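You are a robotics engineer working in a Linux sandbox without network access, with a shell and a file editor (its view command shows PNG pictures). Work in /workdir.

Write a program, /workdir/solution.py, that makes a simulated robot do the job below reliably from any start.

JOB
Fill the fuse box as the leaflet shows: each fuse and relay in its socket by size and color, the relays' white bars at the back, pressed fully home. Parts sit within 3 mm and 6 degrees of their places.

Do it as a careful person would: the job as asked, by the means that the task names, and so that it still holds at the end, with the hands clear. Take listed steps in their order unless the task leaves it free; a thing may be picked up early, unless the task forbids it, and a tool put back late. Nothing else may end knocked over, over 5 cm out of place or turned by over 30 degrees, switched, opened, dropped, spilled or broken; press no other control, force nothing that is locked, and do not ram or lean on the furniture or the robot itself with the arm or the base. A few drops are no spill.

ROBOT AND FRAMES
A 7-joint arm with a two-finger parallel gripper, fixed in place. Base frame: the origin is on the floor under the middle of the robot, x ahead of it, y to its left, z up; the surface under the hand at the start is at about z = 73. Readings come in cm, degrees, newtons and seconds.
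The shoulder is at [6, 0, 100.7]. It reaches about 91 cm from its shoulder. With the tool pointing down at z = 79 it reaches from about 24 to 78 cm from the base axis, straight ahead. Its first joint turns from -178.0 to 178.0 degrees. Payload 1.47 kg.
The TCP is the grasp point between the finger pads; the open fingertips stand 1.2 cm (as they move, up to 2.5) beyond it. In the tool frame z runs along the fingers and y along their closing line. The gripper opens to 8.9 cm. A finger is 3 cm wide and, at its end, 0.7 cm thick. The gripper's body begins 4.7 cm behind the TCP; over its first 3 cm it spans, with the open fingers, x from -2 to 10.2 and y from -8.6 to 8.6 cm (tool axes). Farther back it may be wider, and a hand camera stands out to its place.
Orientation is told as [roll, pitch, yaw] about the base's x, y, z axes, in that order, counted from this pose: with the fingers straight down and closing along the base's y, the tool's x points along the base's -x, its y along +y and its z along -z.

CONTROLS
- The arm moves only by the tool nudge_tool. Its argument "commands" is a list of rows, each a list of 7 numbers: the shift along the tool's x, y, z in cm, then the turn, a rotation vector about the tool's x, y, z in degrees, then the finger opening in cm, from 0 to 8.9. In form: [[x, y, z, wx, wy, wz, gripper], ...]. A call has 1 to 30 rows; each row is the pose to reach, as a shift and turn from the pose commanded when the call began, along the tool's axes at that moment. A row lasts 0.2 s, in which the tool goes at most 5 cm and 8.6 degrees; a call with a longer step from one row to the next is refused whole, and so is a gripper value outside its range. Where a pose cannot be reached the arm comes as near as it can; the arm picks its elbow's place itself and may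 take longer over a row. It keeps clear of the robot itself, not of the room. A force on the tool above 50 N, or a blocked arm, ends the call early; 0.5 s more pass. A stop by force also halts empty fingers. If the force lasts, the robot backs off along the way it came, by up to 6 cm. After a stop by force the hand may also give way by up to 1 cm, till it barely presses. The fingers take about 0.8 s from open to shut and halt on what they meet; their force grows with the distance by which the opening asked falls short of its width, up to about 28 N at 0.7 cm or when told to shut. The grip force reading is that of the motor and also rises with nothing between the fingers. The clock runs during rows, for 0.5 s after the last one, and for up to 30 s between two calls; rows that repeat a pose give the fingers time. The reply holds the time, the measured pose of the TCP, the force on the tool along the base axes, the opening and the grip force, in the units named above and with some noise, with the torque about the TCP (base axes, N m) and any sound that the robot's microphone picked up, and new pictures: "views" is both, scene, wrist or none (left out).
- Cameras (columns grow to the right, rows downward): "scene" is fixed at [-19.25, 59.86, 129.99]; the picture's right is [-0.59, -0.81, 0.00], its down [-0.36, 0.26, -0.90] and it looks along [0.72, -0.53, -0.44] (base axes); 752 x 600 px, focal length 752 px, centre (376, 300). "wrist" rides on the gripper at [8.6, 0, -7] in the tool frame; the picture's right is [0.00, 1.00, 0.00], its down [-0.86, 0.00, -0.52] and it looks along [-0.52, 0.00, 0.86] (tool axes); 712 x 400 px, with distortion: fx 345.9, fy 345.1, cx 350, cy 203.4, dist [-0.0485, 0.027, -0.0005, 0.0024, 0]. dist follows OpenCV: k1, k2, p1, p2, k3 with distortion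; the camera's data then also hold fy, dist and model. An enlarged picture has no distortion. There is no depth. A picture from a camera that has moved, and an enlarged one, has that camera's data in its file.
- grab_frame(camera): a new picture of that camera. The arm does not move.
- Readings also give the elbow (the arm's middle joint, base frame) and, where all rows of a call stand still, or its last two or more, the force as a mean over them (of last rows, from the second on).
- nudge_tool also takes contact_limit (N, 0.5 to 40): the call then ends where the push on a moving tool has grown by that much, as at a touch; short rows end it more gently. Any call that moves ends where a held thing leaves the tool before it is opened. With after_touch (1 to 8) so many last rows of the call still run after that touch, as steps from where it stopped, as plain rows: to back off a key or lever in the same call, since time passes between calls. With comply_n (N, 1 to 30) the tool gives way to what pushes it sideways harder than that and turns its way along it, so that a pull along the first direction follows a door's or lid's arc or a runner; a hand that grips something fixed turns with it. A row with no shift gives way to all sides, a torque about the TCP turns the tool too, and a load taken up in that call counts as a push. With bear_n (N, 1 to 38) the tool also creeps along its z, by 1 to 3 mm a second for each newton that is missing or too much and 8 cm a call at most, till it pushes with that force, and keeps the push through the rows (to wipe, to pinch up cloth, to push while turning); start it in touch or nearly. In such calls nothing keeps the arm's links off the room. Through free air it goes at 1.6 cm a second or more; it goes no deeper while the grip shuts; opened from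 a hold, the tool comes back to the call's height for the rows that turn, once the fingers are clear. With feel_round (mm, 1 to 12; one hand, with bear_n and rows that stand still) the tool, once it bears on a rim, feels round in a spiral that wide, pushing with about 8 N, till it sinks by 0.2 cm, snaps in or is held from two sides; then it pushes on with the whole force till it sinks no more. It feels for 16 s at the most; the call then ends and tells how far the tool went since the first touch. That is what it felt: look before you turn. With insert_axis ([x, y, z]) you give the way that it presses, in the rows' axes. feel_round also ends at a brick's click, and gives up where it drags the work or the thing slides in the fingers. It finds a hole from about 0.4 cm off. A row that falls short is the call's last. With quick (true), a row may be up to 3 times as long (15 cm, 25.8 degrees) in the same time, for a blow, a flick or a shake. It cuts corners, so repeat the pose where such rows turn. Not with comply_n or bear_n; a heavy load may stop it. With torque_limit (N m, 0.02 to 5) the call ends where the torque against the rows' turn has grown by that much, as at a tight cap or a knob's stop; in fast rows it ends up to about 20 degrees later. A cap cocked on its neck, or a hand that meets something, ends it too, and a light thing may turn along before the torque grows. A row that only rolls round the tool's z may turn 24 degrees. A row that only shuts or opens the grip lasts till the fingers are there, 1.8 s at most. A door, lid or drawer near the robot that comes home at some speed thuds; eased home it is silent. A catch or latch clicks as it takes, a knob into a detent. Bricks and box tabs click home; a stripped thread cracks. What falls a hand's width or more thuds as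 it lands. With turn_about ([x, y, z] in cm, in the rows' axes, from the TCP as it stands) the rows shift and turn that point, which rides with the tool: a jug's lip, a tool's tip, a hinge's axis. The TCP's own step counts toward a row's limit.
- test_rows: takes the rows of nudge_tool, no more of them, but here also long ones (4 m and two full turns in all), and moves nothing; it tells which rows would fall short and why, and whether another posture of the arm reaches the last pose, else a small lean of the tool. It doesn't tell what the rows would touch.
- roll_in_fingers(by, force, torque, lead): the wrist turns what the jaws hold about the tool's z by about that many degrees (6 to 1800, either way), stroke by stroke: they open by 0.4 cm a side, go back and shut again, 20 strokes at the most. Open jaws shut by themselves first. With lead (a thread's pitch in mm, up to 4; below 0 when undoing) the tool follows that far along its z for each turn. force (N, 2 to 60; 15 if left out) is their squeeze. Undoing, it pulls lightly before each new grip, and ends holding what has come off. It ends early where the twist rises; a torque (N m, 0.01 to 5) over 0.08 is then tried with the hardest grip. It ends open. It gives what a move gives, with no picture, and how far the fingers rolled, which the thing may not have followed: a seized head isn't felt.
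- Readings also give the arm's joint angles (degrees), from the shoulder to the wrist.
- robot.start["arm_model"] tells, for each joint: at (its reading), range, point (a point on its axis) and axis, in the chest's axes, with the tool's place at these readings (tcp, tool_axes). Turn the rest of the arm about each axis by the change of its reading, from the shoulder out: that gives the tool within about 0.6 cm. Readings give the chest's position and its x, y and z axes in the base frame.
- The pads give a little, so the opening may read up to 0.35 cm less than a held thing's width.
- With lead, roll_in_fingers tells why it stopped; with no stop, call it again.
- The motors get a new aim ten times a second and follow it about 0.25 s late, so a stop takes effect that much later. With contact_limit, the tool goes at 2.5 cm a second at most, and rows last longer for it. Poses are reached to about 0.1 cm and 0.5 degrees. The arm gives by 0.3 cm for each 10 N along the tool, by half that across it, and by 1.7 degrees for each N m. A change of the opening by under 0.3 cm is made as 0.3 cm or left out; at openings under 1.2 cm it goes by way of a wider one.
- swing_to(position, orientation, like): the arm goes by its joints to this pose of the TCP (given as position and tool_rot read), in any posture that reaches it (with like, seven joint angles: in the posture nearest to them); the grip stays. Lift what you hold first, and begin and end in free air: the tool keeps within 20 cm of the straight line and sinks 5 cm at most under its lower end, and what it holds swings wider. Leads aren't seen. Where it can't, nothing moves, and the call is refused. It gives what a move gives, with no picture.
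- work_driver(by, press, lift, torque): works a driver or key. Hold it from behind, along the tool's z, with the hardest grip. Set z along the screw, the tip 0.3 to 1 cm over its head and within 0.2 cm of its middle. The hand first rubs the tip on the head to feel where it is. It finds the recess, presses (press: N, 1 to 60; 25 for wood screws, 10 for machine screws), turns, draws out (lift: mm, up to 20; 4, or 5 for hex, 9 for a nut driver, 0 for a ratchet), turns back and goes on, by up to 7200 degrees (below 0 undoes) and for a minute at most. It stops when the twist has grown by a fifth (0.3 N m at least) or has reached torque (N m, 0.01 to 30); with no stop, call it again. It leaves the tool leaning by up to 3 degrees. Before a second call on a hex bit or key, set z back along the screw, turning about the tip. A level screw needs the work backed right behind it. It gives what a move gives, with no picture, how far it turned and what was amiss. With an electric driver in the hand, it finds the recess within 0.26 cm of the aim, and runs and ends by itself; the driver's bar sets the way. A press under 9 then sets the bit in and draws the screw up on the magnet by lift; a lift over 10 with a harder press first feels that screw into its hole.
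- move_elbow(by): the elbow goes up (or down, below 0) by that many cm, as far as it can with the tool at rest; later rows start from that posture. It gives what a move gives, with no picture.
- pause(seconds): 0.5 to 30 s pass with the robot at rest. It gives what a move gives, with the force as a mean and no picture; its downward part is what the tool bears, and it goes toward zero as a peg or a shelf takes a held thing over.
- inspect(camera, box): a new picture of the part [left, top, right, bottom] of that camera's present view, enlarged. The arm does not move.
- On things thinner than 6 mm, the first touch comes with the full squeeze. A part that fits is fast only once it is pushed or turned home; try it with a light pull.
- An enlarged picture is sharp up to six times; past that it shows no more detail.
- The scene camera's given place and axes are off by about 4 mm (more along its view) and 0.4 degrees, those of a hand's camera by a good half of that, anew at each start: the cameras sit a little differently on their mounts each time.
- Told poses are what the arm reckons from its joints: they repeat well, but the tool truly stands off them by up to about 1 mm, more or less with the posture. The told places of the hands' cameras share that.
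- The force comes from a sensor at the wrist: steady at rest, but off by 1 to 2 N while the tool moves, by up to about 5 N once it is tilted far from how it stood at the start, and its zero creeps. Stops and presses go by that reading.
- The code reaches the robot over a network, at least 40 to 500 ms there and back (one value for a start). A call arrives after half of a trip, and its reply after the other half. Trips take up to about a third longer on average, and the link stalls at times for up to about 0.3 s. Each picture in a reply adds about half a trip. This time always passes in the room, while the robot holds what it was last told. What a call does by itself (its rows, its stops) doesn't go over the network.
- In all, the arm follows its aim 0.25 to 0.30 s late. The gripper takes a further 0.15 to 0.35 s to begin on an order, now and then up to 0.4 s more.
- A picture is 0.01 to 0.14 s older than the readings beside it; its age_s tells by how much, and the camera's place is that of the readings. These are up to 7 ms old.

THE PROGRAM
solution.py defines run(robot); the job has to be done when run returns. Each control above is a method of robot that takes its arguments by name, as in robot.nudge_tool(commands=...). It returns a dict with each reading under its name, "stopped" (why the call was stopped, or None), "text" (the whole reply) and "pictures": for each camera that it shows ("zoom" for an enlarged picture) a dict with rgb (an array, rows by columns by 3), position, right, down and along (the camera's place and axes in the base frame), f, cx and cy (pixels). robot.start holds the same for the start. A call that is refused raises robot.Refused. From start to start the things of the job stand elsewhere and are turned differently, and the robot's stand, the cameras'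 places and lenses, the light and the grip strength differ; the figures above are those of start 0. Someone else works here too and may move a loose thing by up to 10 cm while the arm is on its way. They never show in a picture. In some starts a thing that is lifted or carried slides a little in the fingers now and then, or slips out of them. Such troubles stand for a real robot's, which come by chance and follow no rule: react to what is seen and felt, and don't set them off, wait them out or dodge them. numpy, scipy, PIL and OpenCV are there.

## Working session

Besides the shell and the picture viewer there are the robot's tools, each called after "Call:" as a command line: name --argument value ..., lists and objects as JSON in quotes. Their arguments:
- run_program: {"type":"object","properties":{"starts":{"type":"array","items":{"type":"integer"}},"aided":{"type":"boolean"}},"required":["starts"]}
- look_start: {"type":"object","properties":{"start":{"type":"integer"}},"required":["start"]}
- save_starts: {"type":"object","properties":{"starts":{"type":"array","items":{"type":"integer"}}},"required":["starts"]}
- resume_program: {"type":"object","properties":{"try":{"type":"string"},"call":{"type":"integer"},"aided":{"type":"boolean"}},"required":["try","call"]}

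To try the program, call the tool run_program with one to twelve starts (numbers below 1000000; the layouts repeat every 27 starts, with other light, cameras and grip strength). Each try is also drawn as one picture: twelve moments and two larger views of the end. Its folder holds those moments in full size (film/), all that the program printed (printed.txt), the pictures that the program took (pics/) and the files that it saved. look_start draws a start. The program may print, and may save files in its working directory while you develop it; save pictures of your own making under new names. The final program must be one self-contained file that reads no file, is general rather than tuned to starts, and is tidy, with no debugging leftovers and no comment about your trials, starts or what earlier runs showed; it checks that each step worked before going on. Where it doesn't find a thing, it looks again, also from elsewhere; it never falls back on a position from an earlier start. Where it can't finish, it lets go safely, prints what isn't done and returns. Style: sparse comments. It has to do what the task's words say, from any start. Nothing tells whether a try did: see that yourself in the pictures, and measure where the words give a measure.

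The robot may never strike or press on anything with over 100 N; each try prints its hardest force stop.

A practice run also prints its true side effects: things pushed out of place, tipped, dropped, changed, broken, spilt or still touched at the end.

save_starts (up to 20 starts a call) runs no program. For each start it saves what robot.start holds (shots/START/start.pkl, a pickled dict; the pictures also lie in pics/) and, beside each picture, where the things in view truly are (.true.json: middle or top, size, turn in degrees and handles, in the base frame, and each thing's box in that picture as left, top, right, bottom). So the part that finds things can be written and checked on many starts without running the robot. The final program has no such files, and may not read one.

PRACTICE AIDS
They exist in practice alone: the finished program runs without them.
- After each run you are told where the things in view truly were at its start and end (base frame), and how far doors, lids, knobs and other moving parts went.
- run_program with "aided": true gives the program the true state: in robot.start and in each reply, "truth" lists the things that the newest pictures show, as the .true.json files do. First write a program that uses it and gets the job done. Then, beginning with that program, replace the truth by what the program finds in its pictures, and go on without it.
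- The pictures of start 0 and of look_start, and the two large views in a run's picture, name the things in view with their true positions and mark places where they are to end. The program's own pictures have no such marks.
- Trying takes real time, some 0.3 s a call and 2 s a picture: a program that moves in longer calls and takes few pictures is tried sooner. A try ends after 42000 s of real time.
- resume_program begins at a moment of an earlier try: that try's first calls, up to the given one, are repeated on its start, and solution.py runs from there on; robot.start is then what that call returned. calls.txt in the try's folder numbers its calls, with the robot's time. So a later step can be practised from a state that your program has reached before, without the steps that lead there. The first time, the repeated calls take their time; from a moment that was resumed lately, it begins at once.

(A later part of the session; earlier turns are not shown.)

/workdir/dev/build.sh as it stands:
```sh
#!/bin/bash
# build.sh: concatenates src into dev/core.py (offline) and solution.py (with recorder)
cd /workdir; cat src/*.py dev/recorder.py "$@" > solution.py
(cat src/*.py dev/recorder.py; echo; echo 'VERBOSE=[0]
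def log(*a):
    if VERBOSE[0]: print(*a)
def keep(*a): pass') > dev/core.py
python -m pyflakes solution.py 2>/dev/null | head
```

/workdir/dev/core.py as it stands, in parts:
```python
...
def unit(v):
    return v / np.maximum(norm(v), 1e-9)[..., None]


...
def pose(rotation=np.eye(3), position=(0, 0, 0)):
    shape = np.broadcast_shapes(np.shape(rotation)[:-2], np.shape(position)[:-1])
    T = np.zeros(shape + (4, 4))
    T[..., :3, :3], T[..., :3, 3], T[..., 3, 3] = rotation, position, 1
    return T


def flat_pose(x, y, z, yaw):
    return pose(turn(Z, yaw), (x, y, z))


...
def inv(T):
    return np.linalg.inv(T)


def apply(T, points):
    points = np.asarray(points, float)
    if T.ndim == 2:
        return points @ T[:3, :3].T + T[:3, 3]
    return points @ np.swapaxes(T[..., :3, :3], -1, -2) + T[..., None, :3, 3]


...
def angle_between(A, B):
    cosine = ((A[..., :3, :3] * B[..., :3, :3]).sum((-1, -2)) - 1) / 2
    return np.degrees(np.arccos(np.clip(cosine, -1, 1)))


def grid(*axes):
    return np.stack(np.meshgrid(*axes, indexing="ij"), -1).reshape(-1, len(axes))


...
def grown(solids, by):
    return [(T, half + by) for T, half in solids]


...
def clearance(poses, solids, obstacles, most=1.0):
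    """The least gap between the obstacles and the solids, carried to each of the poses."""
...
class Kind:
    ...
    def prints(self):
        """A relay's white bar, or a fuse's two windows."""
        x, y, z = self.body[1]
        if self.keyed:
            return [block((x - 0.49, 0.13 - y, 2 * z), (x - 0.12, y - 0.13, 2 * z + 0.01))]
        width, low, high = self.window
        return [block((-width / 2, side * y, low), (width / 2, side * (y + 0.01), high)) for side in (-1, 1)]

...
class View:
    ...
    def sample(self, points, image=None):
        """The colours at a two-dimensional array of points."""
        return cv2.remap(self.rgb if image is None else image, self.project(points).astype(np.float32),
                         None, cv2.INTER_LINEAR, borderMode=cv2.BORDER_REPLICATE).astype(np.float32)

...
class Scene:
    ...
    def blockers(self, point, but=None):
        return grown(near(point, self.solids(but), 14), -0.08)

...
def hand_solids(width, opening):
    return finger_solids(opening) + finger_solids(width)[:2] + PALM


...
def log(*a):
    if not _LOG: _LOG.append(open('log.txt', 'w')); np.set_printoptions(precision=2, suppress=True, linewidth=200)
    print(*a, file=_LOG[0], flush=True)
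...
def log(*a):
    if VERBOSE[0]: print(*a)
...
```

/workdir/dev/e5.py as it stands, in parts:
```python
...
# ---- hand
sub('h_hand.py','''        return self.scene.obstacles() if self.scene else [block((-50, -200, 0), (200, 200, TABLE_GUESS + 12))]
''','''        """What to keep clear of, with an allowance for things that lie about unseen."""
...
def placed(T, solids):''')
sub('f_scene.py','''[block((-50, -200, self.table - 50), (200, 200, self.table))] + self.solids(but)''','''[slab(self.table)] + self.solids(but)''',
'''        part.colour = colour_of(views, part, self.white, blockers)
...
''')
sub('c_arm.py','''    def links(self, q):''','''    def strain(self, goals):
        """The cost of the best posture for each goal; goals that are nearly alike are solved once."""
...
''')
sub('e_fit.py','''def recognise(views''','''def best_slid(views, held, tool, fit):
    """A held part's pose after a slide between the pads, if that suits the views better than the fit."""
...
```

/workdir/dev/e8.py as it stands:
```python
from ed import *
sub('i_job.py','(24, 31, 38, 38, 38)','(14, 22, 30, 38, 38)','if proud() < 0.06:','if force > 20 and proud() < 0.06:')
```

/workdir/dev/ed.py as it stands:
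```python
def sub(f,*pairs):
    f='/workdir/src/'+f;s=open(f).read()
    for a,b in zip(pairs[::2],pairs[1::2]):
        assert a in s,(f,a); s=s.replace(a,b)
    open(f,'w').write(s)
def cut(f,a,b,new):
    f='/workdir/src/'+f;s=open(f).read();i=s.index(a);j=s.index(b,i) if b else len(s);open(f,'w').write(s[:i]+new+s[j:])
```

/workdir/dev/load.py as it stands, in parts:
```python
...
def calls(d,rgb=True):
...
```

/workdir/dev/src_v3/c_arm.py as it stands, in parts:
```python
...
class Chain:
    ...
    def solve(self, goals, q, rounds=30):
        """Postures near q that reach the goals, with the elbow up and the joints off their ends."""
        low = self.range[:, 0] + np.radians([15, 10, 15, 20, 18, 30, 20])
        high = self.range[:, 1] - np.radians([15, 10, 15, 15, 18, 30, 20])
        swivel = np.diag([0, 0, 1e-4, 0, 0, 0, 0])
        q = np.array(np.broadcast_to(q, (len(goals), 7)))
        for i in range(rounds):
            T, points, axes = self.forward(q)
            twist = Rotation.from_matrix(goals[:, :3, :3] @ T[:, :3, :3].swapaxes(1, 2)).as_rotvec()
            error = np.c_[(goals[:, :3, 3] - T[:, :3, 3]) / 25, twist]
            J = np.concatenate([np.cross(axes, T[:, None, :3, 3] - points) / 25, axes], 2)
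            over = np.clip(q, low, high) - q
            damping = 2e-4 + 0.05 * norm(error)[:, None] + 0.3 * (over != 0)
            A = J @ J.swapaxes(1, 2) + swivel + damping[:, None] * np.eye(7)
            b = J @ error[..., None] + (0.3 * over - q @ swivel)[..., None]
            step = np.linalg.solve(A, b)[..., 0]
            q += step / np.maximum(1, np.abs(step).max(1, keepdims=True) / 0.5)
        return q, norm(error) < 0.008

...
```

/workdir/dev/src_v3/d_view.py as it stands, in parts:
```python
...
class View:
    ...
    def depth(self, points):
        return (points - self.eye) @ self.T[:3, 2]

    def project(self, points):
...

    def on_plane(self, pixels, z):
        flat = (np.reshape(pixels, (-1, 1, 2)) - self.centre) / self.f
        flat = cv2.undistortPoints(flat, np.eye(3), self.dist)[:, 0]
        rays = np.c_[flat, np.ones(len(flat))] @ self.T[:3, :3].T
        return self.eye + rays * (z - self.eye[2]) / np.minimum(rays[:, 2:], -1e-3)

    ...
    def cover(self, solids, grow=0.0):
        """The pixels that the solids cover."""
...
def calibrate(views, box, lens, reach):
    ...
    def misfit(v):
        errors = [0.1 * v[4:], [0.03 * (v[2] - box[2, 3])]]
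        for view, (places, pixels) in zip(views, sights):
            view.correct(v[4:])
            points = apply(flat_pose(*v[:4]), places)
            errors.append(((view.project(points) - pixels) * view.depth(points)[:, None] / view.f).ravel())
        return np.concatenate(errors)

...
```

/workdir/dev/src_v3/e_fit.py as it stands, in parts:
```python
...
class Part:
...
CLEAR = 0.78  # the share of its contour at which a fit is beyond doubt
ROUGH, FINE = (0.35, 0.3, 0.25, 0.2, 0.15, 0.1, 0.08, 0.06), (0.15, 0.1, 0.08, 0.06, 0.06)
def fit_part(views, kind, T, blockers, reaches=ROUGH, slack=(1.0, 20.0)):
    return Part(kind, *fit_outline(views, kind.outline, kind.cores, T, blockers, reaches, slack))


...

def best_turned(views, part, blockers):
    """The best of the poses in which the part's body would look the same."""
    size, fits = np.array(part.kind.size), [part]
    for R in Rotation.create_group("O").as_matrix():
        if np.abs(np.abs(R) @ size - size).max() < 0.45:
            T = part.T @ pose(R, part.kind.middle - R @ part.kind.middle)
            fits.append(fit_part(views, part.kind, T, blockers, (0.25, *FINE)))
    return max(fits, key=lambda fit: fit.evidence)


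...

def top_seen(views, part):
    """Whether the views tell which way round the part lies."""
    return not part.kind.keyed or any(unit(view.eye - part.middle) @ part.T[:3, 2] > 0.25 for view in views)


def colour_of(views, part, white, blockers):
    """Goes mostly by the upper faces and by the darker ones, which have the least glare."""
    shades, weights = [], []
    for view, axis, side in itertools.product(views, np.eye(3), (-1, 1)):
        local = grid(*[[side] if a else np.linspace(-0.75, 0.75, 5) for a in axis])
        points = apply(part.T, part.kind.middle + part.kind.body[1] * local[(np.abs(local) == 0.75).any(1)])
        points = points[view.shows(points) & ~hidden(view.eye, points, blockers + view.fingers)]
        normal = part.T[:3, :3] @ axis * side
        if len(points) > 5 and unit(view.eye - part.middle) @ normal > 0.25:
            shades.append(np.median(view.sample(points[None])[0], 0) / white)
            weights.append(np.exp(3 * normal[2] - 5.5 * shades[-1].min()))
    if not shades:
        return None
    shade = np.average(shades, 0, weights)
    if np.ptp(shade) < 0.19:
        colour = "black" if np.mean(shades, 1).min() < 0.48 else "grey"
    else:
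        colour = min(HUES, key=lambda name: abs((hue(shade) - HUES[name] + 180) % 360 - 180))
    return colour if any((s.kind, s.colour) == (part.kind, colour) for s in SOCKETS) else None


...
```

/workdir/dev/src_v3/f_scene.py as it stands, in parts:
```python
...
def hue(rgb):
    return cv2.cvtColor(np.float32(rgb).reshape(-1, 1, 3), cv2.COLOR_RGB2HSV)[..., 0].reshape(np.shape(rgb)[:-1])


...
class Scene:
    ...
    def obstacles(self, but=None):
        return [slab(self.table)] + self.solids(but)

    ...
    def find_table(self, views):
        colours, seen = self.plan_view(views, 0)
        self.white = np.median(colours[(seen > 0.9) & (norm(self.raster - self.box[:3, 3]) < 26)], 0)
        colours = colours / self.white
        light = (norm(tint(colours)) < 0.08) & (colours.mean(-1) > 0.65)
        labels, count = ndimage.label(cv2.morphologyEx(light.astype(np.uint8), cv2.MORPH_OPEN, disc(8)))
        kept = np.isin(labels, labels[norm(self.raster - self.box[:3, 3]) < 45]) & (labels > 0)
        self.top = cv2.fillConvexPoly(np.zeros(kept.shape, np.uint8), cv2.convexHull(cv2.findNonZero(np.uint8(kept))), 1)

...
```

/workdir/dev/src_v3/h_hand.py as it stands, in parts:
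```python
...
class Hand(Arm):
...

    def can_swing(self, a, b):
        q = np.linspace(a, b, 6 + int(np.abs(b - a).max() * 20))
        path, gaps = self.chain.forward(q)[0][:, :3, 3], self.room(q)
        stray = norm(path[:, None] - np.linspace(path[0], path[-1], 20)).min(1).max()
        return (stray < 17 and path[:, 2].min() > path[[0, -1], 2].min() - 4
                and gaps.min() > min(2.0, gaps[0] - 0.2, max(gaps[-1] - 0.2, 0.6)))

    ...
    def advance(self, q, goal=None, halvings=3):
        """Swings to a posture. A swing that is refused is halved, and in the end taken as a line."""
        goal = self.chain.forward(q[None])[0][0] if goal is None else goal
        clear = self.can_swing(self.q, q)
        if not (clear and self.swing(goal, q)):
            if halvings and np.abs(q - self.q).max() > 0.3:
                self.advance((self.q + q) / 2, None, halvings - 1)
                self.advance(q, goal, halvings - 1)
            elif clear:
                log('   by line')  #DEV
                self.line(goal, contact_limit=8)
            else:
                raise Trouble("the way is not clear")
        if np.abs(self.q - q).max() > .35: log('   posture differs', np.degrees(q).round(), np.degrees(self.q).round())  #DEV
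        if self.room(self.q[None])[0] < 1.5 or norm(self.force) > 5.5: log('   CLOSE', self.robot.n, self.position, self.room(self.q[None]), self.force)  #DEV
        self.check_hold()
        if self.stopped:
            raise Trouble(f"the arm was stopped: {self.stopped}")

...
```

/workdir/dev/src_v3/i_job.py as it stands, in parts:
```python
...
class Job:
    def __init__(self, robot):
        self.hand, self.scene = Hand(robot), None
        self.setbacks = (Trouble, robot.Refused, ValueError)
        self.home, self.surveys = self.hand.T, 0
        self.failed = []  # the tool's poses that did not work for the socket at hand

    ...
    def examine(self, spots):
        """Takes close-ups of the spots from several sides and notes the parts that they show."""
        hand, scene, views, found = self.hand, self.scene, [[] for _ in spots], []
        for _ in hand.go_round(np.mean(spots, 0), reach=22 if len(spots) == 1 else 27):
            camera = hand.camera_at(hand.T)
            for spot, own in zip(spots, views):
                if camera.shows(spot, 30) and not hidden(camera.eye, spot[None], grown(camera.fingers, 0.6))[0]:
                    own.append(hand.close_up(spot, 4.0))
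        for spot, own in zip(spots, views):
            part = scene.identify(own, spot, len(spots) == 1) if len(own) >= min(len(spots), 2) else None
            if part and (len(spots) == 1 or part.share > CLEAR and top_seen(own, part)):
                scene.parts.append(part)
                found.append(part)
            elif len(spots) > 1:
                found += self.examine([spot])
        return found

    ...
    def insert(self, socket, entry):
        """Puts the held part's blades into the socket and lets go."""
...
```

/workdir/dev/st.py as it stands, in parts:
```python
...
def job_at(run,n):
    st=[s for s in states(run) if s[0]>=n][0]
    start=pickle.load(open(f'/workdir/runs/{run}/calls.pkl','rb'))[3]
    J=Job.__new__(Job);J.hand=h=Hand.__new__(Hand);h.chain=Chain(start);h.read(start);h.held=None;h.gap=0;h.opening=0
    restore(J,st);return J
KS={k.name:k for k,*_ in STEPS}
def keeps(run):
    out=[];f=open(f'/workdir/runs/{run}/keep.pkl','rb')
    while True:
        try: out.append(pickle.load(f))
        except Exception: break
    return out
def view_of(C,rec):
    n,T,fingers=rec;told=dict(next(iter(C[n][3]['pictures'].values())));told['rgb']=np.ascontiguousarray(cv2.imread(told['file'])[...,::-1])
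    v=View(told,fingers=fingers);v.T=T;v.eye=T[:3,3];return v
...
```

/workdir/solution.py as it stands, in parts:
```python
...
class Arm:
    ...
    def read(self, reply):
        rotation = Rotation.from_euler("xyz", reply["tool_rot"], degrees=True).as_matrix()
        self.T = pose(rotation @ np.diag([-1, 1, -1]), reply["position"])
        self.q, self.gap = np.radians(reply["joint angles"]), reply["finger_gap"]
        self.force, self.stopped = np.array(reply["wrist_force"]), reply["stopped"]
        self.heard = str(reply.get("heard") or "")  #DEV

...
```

View /workdir/v/a.jpg

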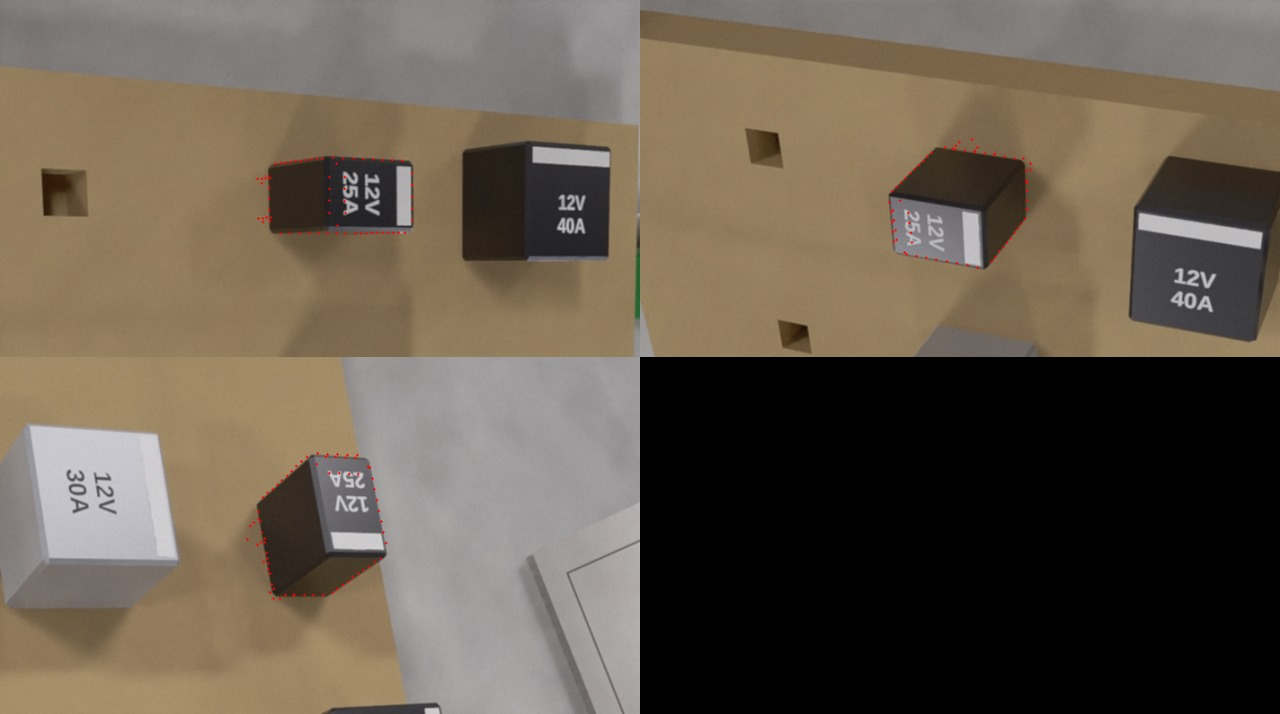

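```bash
cd /workdir && python - <<'E'
import sys;sys.path.insert(0,'dev')
from ed import *
sub('e_fit.py','''def best_turned(views, part, blockers):''','''def top_views(views, part):
    return [view for view in views if unit(view.eye - part.middle) @ part.T[:3, 2] > 0.25]


def bar_seen(views, part):
    """In how many of the views a relay's bar is lighter than the top beside it."""
    (bar, half), count = part.kind.prints[0], 0
    points = apply(part.T @ bar, grid((0, -0.42), np.linspace(-0.8, 0.8, 15) * half[1], [0])).reshape(2, -1, 3)
    for view in top_views(views, part) * part.kind.keyed:
        on, beside = np.percentile(np.log(view.sample(points).mean(-1) + 40), 25, axis=1)
        count += np.interp(on - beside, (0.02, 0.08), (0, 1))
    return count


def best_turned(views, part, blockers):''','''            fits.append(fit_part(views, part.kind, T, blockers, (0.25, *FINE)))
    return max(fits, key=lambda fit: fit.evidence)''','''            fits.append(fit_part(views, part.kind, T, blockers, (0.25, *FINE)))
    return max(fits, key=lambda fit: fit.evidence + 1.5 * bar_seen(views, fit))''')
cut('e_fit.py','def top_seen(','def colour_of','')
sub('i_job.py','part.share > CLEAR and top_seen(own, part)','part.share > CLEAR and bar_seen(own, part) >= 0.5 * part.kind.keyed')
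sub('h_hand.py','def can_swing(self, a, b):','def can_swing(self, a, b, slack=0.0):','and gaps.min() > min(2.0,','and gaps.min() + slack > min(2.0,','clear = self.can_swing(self.q, q)','clear = self.can_swing(self.q, q, 0.3)')
E
dev/build.sh; cd dev; cat > t36.py <<'E'
from st import *
import glob,os
for d in sorted(glob.glob('/workdir/runs/025_start*'))+sorted(glob.glob('/workdir/runs/017_start*')):
    run=os.path.basename(d);C=calls(d,False);J=job_at(run,0);J.scene.parts=[];out=[]
    for what,recs,kn,T,share,length,col,extra in keeps(run):
        if what!='seen' or share<0.7 or 'relay' not in kn: continue
        views=[view_of(C,r) for r in recs];part=Part(KS[kn],T,share,length);bl=J.scene.blockers(part.middle)
        size=np.array(part.kind.size);fits=[]
        for R in Rotation.create_group("O").as_matrix():
            if np.abs(np.abs(R) @ size - size).max() < 0.45:
                f=fit_part(views, part.kind, part.T @ pose(R, part.kind.middle - R @ part.kind.middle), bl, (0.25, *FINE))
                fits.append((f.evidence,bar_seen(views,f),angle_between(f.T,T),len(top_views(views,f))))
        fits=np.array(fits);s=fits[:,0]+1.5*fits[:,1];o=np.argsort(-s)
        b=fits[o[0]];out.append((s[o[0]]-s[o[1]],b[0]-np.delete(fits[:,0],o[0]).max(),b[1],b[3],np.delete(fits[:,1],o[0]).max(),b[2]))
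        if b[2]>20 or out[-1][0]<1.5 or out[-1][4]>0.7: print('  ',run,recs[0][0],col,kn,T[2,2].round(1),np.round(out[-1],1))
    print(run,len(out),np.min(out,0),flush=True)
E
python t36.py
```

```text
   025_start27 89 grey large relay 1.0 [2.8 2.7 2.1 3.  3.  0. ]
   025_start27 90 black small relay 1.0 [  4.4  -0.1   3.    3.    0.1 179.9]
   025_start27 91 black large relay 1.0 [10.6  6.1  3.   3.   1.   0. ]
   025_start27 140 grey large relay 1.0 [10.   6.3  3.   3.   3.   0. ]
   025_start27 154 black large relay 0.0 [8.  6.5 1.  1.  0.9 0.2]
   025_start27 176 blue small relay -0.0 [11.7 11.7  0.   0.   1.   0. ]
   025_start27 316 black large relay -0.0 [4.3 2.8 1.  1.  1.  0. ]
   025_start27 378 blue small relay -0.0 [11.6  9.6  2.   2.   1.   0.1]
   025_start27 530 black small relay -0.0 [10.7  9.2  1.   1.   1.   0. ]
025_start27 15 [ 2.77 -0.14  0.    0.    0.    0.  ]
   025_start29 99 grey large relay 1.0 [6.4 3.7 2.8 3.  2.  0. ]
   025_start29 128 black small relay -0.0 [10.2  8.7  1.   1.   1.   0. ]
   025_start29 152 grey large relay 1.0 [7.5 6.6 3.  3.  3.  0. ]
   025_start29 153 black large relay 1.0 [9.5 5.3 3.  3.  1.  0. ]
   025_start29 179 blue small relay 0.0 [11.2  8.5  2.   2.   1.   0. ]
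   025_start29 180 blue small relay -0.0 [10.2  9.5  1.   1.   0.7  0.2]
   025_start29 336 blue small relay -0.0 [11.3  9.8  1.   1.   0.8  0. ]
   025_start29 396 black small relay -0.0 [10.5  9.3  1.   1.   1.   0. ]
   025_start29 520 black small relay 1.0 [6.9 2.4 3.  3.  1.  0. ]
025_start29 12 [6.4  2.29 1.   1.   0.   0.  ]
   025_start30 78 black small relay -0.0 [11.8  8.8  2.   2.   1.   0. ]
   025_start30 89 grey large relay 1.0 [7.7 6.9 3.  3.  2.5 0. ]
   025_start30 116 black large relay 1.0 [10.1  5.6  3.   3.   1.   0. ]
   025_start30 106 black small relay -0.0 [11.4  8.4  2.   2.   1.   0. ]
   025_start30 175 black large relay -0.0 [5.6 4.1 1.  1.  1.  0. ]
   025_start30 176 grey large relay -0.0 [10.9  9.6  2.   2.   1.4  0. ]
   025_start30 197 blue small relay -0.0 [10.7 10.7  0.   0.   1.   0. ]
   025_start30 448 blue small relay -0.0 [11.7 10.2  1.   1.   1.   0. ]
025_start30 11 [5.64 1.49 0.   0.   0.   0.  ]
   025_start31 78 grey large relay 1.0 [1.6 2.4 2.5 3.  3.  0. ]
   025_start31 94 black large relay -0.0 [7.6 6.1 1.  1.  1.  0. ]
   025_start31 95 black small relay -0.0 [10.4 10.6  0.   0.   1.   0. ]
   025_start31 106 black small relay -0.0 [9.9 9.9 0.  0.  1.  0. ]
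   025_start31 126 black small relay -0.0 [12.1 10.6  1.   1.   1.   0. ]
   025_start31 159 grey large relay 1.0 [8.4 6.4 3.  3.  3.  0. ]
   025_start31 179 blue small relay -0.0 [6.5 6.5 0.  0.  1.  0. ]
   025_start31 187 blue small relay 0.0 [11.8 10.3  1.   1.   1.   0.1]
   025_start31 176 blue small relay -0.0 [10. 10.  0.  0.  2.  0.]
   025_start31 198 blue small relay -0.0 [11.3 11.3  0.   0.   1.   0.1]
   025_start31 208 black large relay -0.0 [5.2 3.7 1.  1.  1.  0.2]
   025_start31 237 black large relay -0.0 [3.3 1.8 1.  1.  1.  0. ]
   025_start31 361 black large relay -0.0 [5.9 4.4 1.  1.  1.  0. ]
   025_start31 420 blue small relay -0.0 [10.5  9.   1.   1.   1.   0. ]
   025_start31 633 black small relay -0.0 [13.4 10.4  2.   2.   1.   0. ]
025_start31 17 [1.58 1.82 0.   0.   0.   0.  ]
   025_start32 93 grey large relay 1.0 [5.7 5.6 3.  3.  3.  0. ]
   025_start32 169 grey large relay 1.0 [7.2 5.9 2.9 3.  2.  0. ]
   025_start32 171 blue small relay 0.0 [10.9  9.4  1.   1.   1.   0. ]
   025_start32 186 black large relay -0.0 [6.2 4.7 1.  1.  0.7 0. ]
   025_start32 195 blue small relay 0.0 [11.6 10.1  1.   1.   1.   0. ]
   025_start32 226 black large relay -0.0 [5.  3.5 1.  1.  1.  0. ]
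   025_start32 356 black large relay 0.0 [8.1 6.6 1.  1.  1.  0. ]
   025_start32 540 blue small relay -0.0 [12.4 10.9  1.   1.   1.   0.3]
025_start32 14 [3.21 0.51 1.   1.   0.   0.  ]
   025_start34 83 black small relay -0.0 [11.3  9.8  1.   1.   1.   0. ]
   025_start34 94 grey large relay 1.0 [7.9 5.2 3.  3.  2.2 0. ]
   025_start34 146 black large relay -0.0 [5.9 4.4 1.  1.  2.  0. ]
   025_start34 170 blue small relay -0.0 [10.6  9.1  1.   1.   1.   0. ]
   025_start34 179 blue small relay -0.0 [10.3  8.8  1.   1.   1.   0. ]
   025_start34 188 grey large relay -0.0 [10.   8.5  2.   2.   1.9  0. ]
   025_start34 198 black large relay -0.0 [9.4 6.4 2.  2.  0.8 0. ]
025_start34 13 [4.74 1.04 0.   0.   0.   0.  ]
   025_start37 83 black small relay -0.0 [10.2  8.7  1.   1.   1.   0.5]
   025_start37 105 grey large relay 1.0 [5.7 4.3 3.  3.  3.  0. ]
   025_start37 127 black large relay -0.0 [4.9 3.4 1.  1.  1.  0. ]
   025_start37 178 black large relay 0.0 [10.1  7.1  2.   2.   1.   0. ]
   025_start37 179 grey large relay -0.0 [8.7 8.2 1.  1.  1.  0. ]
   025_start37 322 black large relay 0.0 [7.5 6.  1.  1.  1.  0. ]
   025_start37 386 blue small relay -0.0 [12.5 11.   1.   1.   1.   0. ]
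   025_start37 477 blue small relay -0.0 [11.2  9.7  1.   1.   1.   0. ]
025_start37 11 [4.86 0.76 1.   1.   0.   0.  ]
   025_start45 96 grey large relay 1.0 [5.6 4.5 3.  3.  3.  0. ]
   025_start45 129 black large relay -0.0 [4.8 3.3 1.  1.  1.  0. ]
   025_start45 175 grey large relay 1.0 [9.6 5.3 3.  3.  2.  0. ]
   025_start45 176 black large relay 1.0 [10.4  6.1  3.   3.   1.   0. ]
   025_start45 203 blue small relay -0.0 [12.9 11.4  1.   1.   1.   0. ]
   025_start45 343 black large relay -0.0 [2.4 0.9 1.  1.  1.  0. ]
   025_start45 673 blue small relay -0.0 [11. 10.  1.  1.  1.  0.]
   025_start45 725 blue small relay -0.0 [11.1  9.6  1.   1.   1.   0. ]
025_start45 17 [2.38 0.88 1.   1.   0.   0.  ]
   017_start11 86 grey large relay 1.0 [7.2 7.1 3.  3.  3.  0. ]
   017_start11 107 black small relay 0.0 [7.  5.5 1.  1.  1.  0. ]
   017_start11 129 black large relay 0.0 [1.4 1.4 0.  1.  1.1 0.1]
   017_start11 168 grey large relay 1.0 [6.8 4.8 3.  3.  3.  0. ]
   017_start11 181 black large relay -0.0 [9.6 8.1 1.  1.  1.  0. ]
   017_start11 352 black small relay -0.0 [10.5  9.   1.   1.   1.   0. ]
   017_start11 413 grey large relay -0.0 [4.1 2.6 1.  1.  1.7 0. ]
017_start11 11 [1.38 1.31 0.   1.   0.   0.  ]
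   017_start17 86 black small relay 0.0 [10.7  9.2  1.   1.   1.   0. ]
   017_start17 130 grey large relay 1.0 [6.  5.7 3.  3.  3.  0. ]
   017_start17 144 blue small relay -0.0 [10.5  9.   1.   1.   1.   0. ]
   017_start17 155 blue small relay -0.0 [10.7 10.7  0.   0.   1.   0. ]
   017_start17 164 black large relay -0.0 [4.5 3.  1.  1.  1.2 0.1]
   017_start17 174 black large relay 1.0 [9.1 4.6 3.  3.  1.  1. ]
   017_start17 175 grey large relay 1.0 [8.5 7.3 3.  3.  2.2 0. ]
   017_start17 366 blue small relay -0.0 [10.7  9.2  1.   1.   0.7  0. ]
   017_start17 393 black large relay -0.0 [4.  2.5 1.  1.  1.  0. ]
   017_start17 421 grey large relay -0.0 [3.1 1.6 1.  1.  1.5 0. ]
017_start17 12 [3.14 1.25 0.   0.   0.61 0.  ]
   017_start24 95 grey large relay 1.0 [10.8  6.7  3.   3.   1.   0. ]
   017_start24 115 black small relay -0.0 [8.1 8.1 0.  0.  1.  0. ]
   017_start24 129 black small relay -0.0 [12.  10.5  1.   1.   1.   0.1]
   017_start24 138 black large relay 0.0 [0.  0.  0.  0.  1.  0.5]
   017_start24 150 black large relay -0.0 [1.4 1.4 0.  0.  1.  0. ]
   017_start24 139 black small relay -0.0 [10.2 10.2  0.   0.   1.   0. ]
   017_start24 160 black small relay -0.0 [10.1 10.1  0.   0.   1.   0. ]
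   017_start24 211 grey large relay -0.0 [12.3  9.3  2.   2.   1.8  0. ]
   017_start24 326 black small relay -0.0 [11.6  8.6  2.   2.   1.   0. ]
   017_start24 362 black large relay -0.0 [4.  2.7 1.  1.  1.2 0. ]
   017_start24 387 grey large relay -0.0 [3.4 1.9 1.  1.  2.  0. ]
017_start24 14 [0.04 0.04 0.   0.   0.   0.  ]
   017_start25 85 black small relay 1.0 [4.6 0.1 3.  3.  0.9 0.1]
   017_start25 86 grey large relay 1.0 [6.2 5.6 3.  3.  2.9 0. ]
   017_start25 103 black large relay 1.0 [9.4 5.2 3.  3.  1.7 0. ]
   017_start25 142 black large relay -0.0 [4.3 3.8 1.  1.  1.  0.1]
   017_start25 155 grey large relay 0.0 [7.4 5.9 1.  1.  0.8 0. ]
   017_start25 347 blue small relay 0.0 [12.5  9.5  2.   2.   1.   0. ]
   017_start25 374 black large relay -0.0 [6.3 3.4 2.  2.  1.  0.1]
   017_start25 400 grey large relay -0.0 [6.1 3.1 2.  2.  1.5 0. ]
017_start25 12 [4.26 0.14 1.   1.   0.   0.  ]
   017_start7 83 black small relay -0.0 [11.   9.5  1.   1.   1.   0. ]
   017_start7 94 grey large relay 1.0 [6.7 5.7 3.  3.  3.  0. ]
   017_start7 146 black large relay -0.0 [6.1 4.6 1.  1.  2.  0. ]
   017_start7 170 blue small relay 0.0 [10.9  9.4  1.   1.   1.   0. ]
   017_start7 179 blue small relay 0.0 [10.5  9.   1.   1.   1.   0. ]
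   017_start7 188 grey large relay -0.0 [9.9 8.4 2.  2.  1.7 0. ]
   017_start7 198 black large relay -0.0 [8.8 6.3 2.  2.  1.  0. ]
   017_start7 396 blue small relay -0.0 [12.3  9.6  2.   2.   1.   0. ]
   017_start7 422 black large relay -0.0 [3.7 2.2 1.  1.  0.8 0. ]
   017_start7 448 grey large relay -0.0 [3.6 2.1 1.  1.  1.2 0.1]
017_start7 13 [3.58 1.25 0.   0.   0.   0.  ]
   017_start8 92 grey large relay 1.0 [10.6  7.3  3.   3.   1.1  0. ]
   017_start8 95 black small relay -0.0 [11.4 11.4  0.   0.   1.   0.1]
   017_start8 119 black small relay -0.0 [10.8 10.8  1.   1.   1.   0. ]
   017_start8 200 black large relay -0.0 [5.4 3.9 1.  1.  1.  0. ]
   017_start8 210 grey large relay 0.0 [5.9 4.4 1.  1.  1.  0. ]
   017_start8 380 blue small relay -0.0 [8.6 8.6 1.  1.  1.  0. ]
   017_start8 412 black large relay -0.0 [2.4 0.9 1.  1.  1.7 0. ]
   017_start8 439 grey large relay -0.0 [3.4 1.9 1.  1.  1.  0. ]
017_start8 12 [2.38 0.88 0.   0.   0.   0.  ]
```

```bash
cd /workdir && python - <<'E'
import sys;sys.path.insert(0,'dev')
from ed import *
sub('e_fit.py','''        on, beside = np.percentile(np.log(view.sample(points).mean(-1) + 40), 25, axis=1)
        count += np.interp(on - beside, (0.02, 0.08), (0, 1))''','''        on, beside = np.log(view.sample(points).mean(-1) + 40)
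        count += np.interp(np.percentile(on, 15) - np.percentile(beside, 85), (0.01, 0.07), (0, 1))''')
E
dev/build.sh; cd dev; sed -i 's/if b\[2\]>20 or out\[-1\]\[0\]<1.5 or out\[-1\]\[4\]>0.7/if b[2]>20 or out[-1][0]<1.5/; s/print(run,len(out),np.min(out,0),flush=True)/print(run,len(out),np.min(out,0)[:2],np.mean(out,0)[2:5],flush=True)/' t36.py; python t36.py
```

```text
   025_start27 90 black small relay 1.0 [  4.4  -0.1   3.    3.    0.  179.9]
025_start27 15 [ 4.26 -0.14] [1.95 2.07 0.45]
025_start29 12 [6.46 2.29] [2.07 2.17 0.51]
025_start30 11 [5.64 1.49] [2.09 2.09 0.74]
025_start31 17 [3.32 1.82] [0.96 1.   0.8 ]
025_start32 14 [3.51 0.51] [1.69 1.71 0.51]
025_start34 13 [4.39 1.04] [1.62 1.69 0.48]
025_start37 11 [4.86 0.76] [1.53 1.55 0.44]
025_start45 17 [2.38 0.88] [2.   2.   0.47]
   017_start11 129 black large relay 0.0 [1.4 1.4 0.  1.  0.5 0.1]
017_start11 11 [1.38 1.31] [1.64 1.73 0.68]
017_start17 12 [3.14 1.25] [1.58 1.58 0.8 ]
   017_start24 138 black large relay 0.0 [0.  0.  0.  0.  0.4 0.5]
   017_start24 150 black large relay -0.0 [1.4 1.4 0.  0.  1.  0. ]
017_start24 14 [0.04 0.04] [0.93 0.93 0.64]
017_start25 12 [4.64 0.14] [2.25 2.25 0.46]
017_start7 13 [3.58 1.25] [1.4  1.46 0.66]
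017_start8 12 [2.38 0.88] [1.42 1.42 0.59]
```

```bash
cd /workdir && python - <<'E'
import sys;sys.path.insert(0,'dev')
from ed import *
sub('i_job.py','(Trouble, robot.Refused, ValueError)','(Trouble, robot.Refused, ValueError, IndexError, cv2.error)')
sub('f_scene.py','labels, count = ndimage.label(','labels, _ = ndimage.label(')
E
cat > dev/lint.py <<'E'
import ast,collections,re
s=open('/workdir/solution.py').read();t=ast.parse(s)
uses=collections.Counter()
for n in ast.walk(t):
    if isinstance(n,ast.Name) and isinstance(n.ctx,ast.Load): uses[n.id]+=1
    if isinstance(n,ast.Attribute) and isinstance(n.ctx,ast.Load): uses[n.attr]+=1
defs=set()
for n in ast.walk(t):
    if isinstance(n,(ast.FunctionDef,ast.ClassDef)): defs.add(n.name)
    if isinstance(n,(ast.Name,)) and isinstance(n.ctx,ast.Store): defs.add(n.id)
    if isinstance(n,ast.Attribute) and isinstance(n.ctx,ast.Store): defs.add(n.attr)
    if isinstance(n,ast.alias): defs.add(n.asname or n.name)
    if isinstance(n,ast.arg): defs.add(n.arg)
    if isinstance(n,ast.ExceptHandler) and n.name: defs.add(n.name)
print('unused',sorted(d for d in defs if not uses[d]))
import builtins
print('undefined',sorted({n.id for n in ast.walk(t) if isinstance(n,ast.Name)}-defs-set(dir(builtins))))
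for f in ast.walk(t):
    if isinstance(f,ast.FunctionDef):
        st={n.id for n in ast.walk(f) if isinstance(n,ast.Name) and isinstance(n.ctx,ast.Store)}|{a.arg for a in f.args.args}
        ld={n.id for n in ast.walk(f) if isinstance(n,ast.Name) and isinstance(n.ctx,ast.Load)}
        if st-ld-{'_','self'}: print(f.name,st-ld)
print('long',[(i+1,len(l)) for i,l in enumerate(s.splitlines()) if len(l)>120])
E
dev/final.sh 2>/dev/null; python dev/lint.py; awk 'length>120' solution.py
```

```text
1780 solution.py
unused ['_', '__str__', 'run']
undefined []
solve {'i'}
long [(968, 121), (996, 123), (1000, 123), (1496, 128), (1653, 122)]
        self.top = cv2.fillConvexPoly(np.zeros(kept.shape, np.uint8), cv2.convexHull(cv2.findNonZero(np.uint8(kept))), 1)
        bare, wide = ~view.cover(self.surfaces, 0.4), ~view.cover([(T, half - (0.3, 0.3, 0)) for T, half in self.surfaces])
        plain |= view.cover([plate], 0.3) & (np.abs(hue(image) - 47) < 9) & (np.ptp(image, axis=-1) < 0.78) & (light > 0.2)
            return np.r_[((view.project(points + shift) - pixels) * view.depth(points)[:, None] / view.f).ravel(), 0.15 * shift]
            if clearance((entry @ inv(hand.held.T))[None], hand_solids(hand.gap, hand.gap), scene.obstacles())[0] < -0.15:
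```

```bash
cd /workdir && python - <<'E'
import sys;sys.path.insert(0,'dev')
from ed import *
sub('c_arm.py','for i in range(rounds):','for _ in range(rounds):')
sub('f_scene.py','''        self.top = cv2.fillConvexPoly(np.zeros(kept.shape, np.uint8), cv2.convexHull(cv2.findNonZero(np.uint8(kept))), 1)
''','''        hull = cv2.convexHull(cv2.findNonZero(np.uint8(kept)))
        self.top = cv2.fillConvexPoly(np.zeros(kept.shape, np.uint8), hull, 1)
''','''        bare, wide = ~view.cover(self.surfaces, 0.4), ~view.cover([(T, half - (0.3, 0.3, 0)) for T, half in self.surfaces])
''','''        bare = ~view.cover(self.surfaces, 0.4)
        wide = ~view.cover(grown(self.surfaces, -0.3 * (X + Y)))
''','''        plain |= view.cover([plate], 0.3) & (np.abs(hue(image) - 47) < 9) & (np.ptp(image, axis=-1) < 0.78) & (light > 0.2)
''','''        ochre = (np.abs(hue(image) - 47) < 9) & (np.ptp(image, axis=-1) < 0.78) & (light > 0.2)
        plain |= view.cover([plate], 0.3) & ochre
''')
sub('d_view.py','''    def on_plane(self''','''    def misses(self, points, pixels):
        """How far the points lie beside the rays through the pixels."""
        return ((self.project(points) - pixels) * self.depth(points)[:, None] / self.f).ravel()

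    def on_plane(self''','''            points = apply(flat_pose(*v[:4]), places)
            errors.append(((view.project(points) - pixels) * view.depth(points)[:, None] / view.f).ravel())
''','''            errors.append(view.misses(apply(flat_pose(*v[:4]), places), pixels))
''')
sub('i_job.py','np.r_[((view.project(points + shift) - pixels) * view.depth(points)[:, None] / view.f).ravel(), 0.15 * shift]','np.r_[view.misses(points + shift, pixels), 0.15 * shift]',
'''            if clearance((entry @ inv(hand.held.T))[None], hand_solids(hand.gap, hand.gap), scene.obstacles())[0] < -0.15:
''','''            tool = entry @ inv(hand.held.T)
            if clearance(tool[None], hand_solids(hand.gap, hand.gap), scene.obstacles())[0] < -0.15:
''')
E
dev/final.sh 2>/dev/null; python dev/lint.py; dev/build.sh
```

```text
1787 solution.py
unused ['_', '__str__', 'run']
undefined []
long []
```

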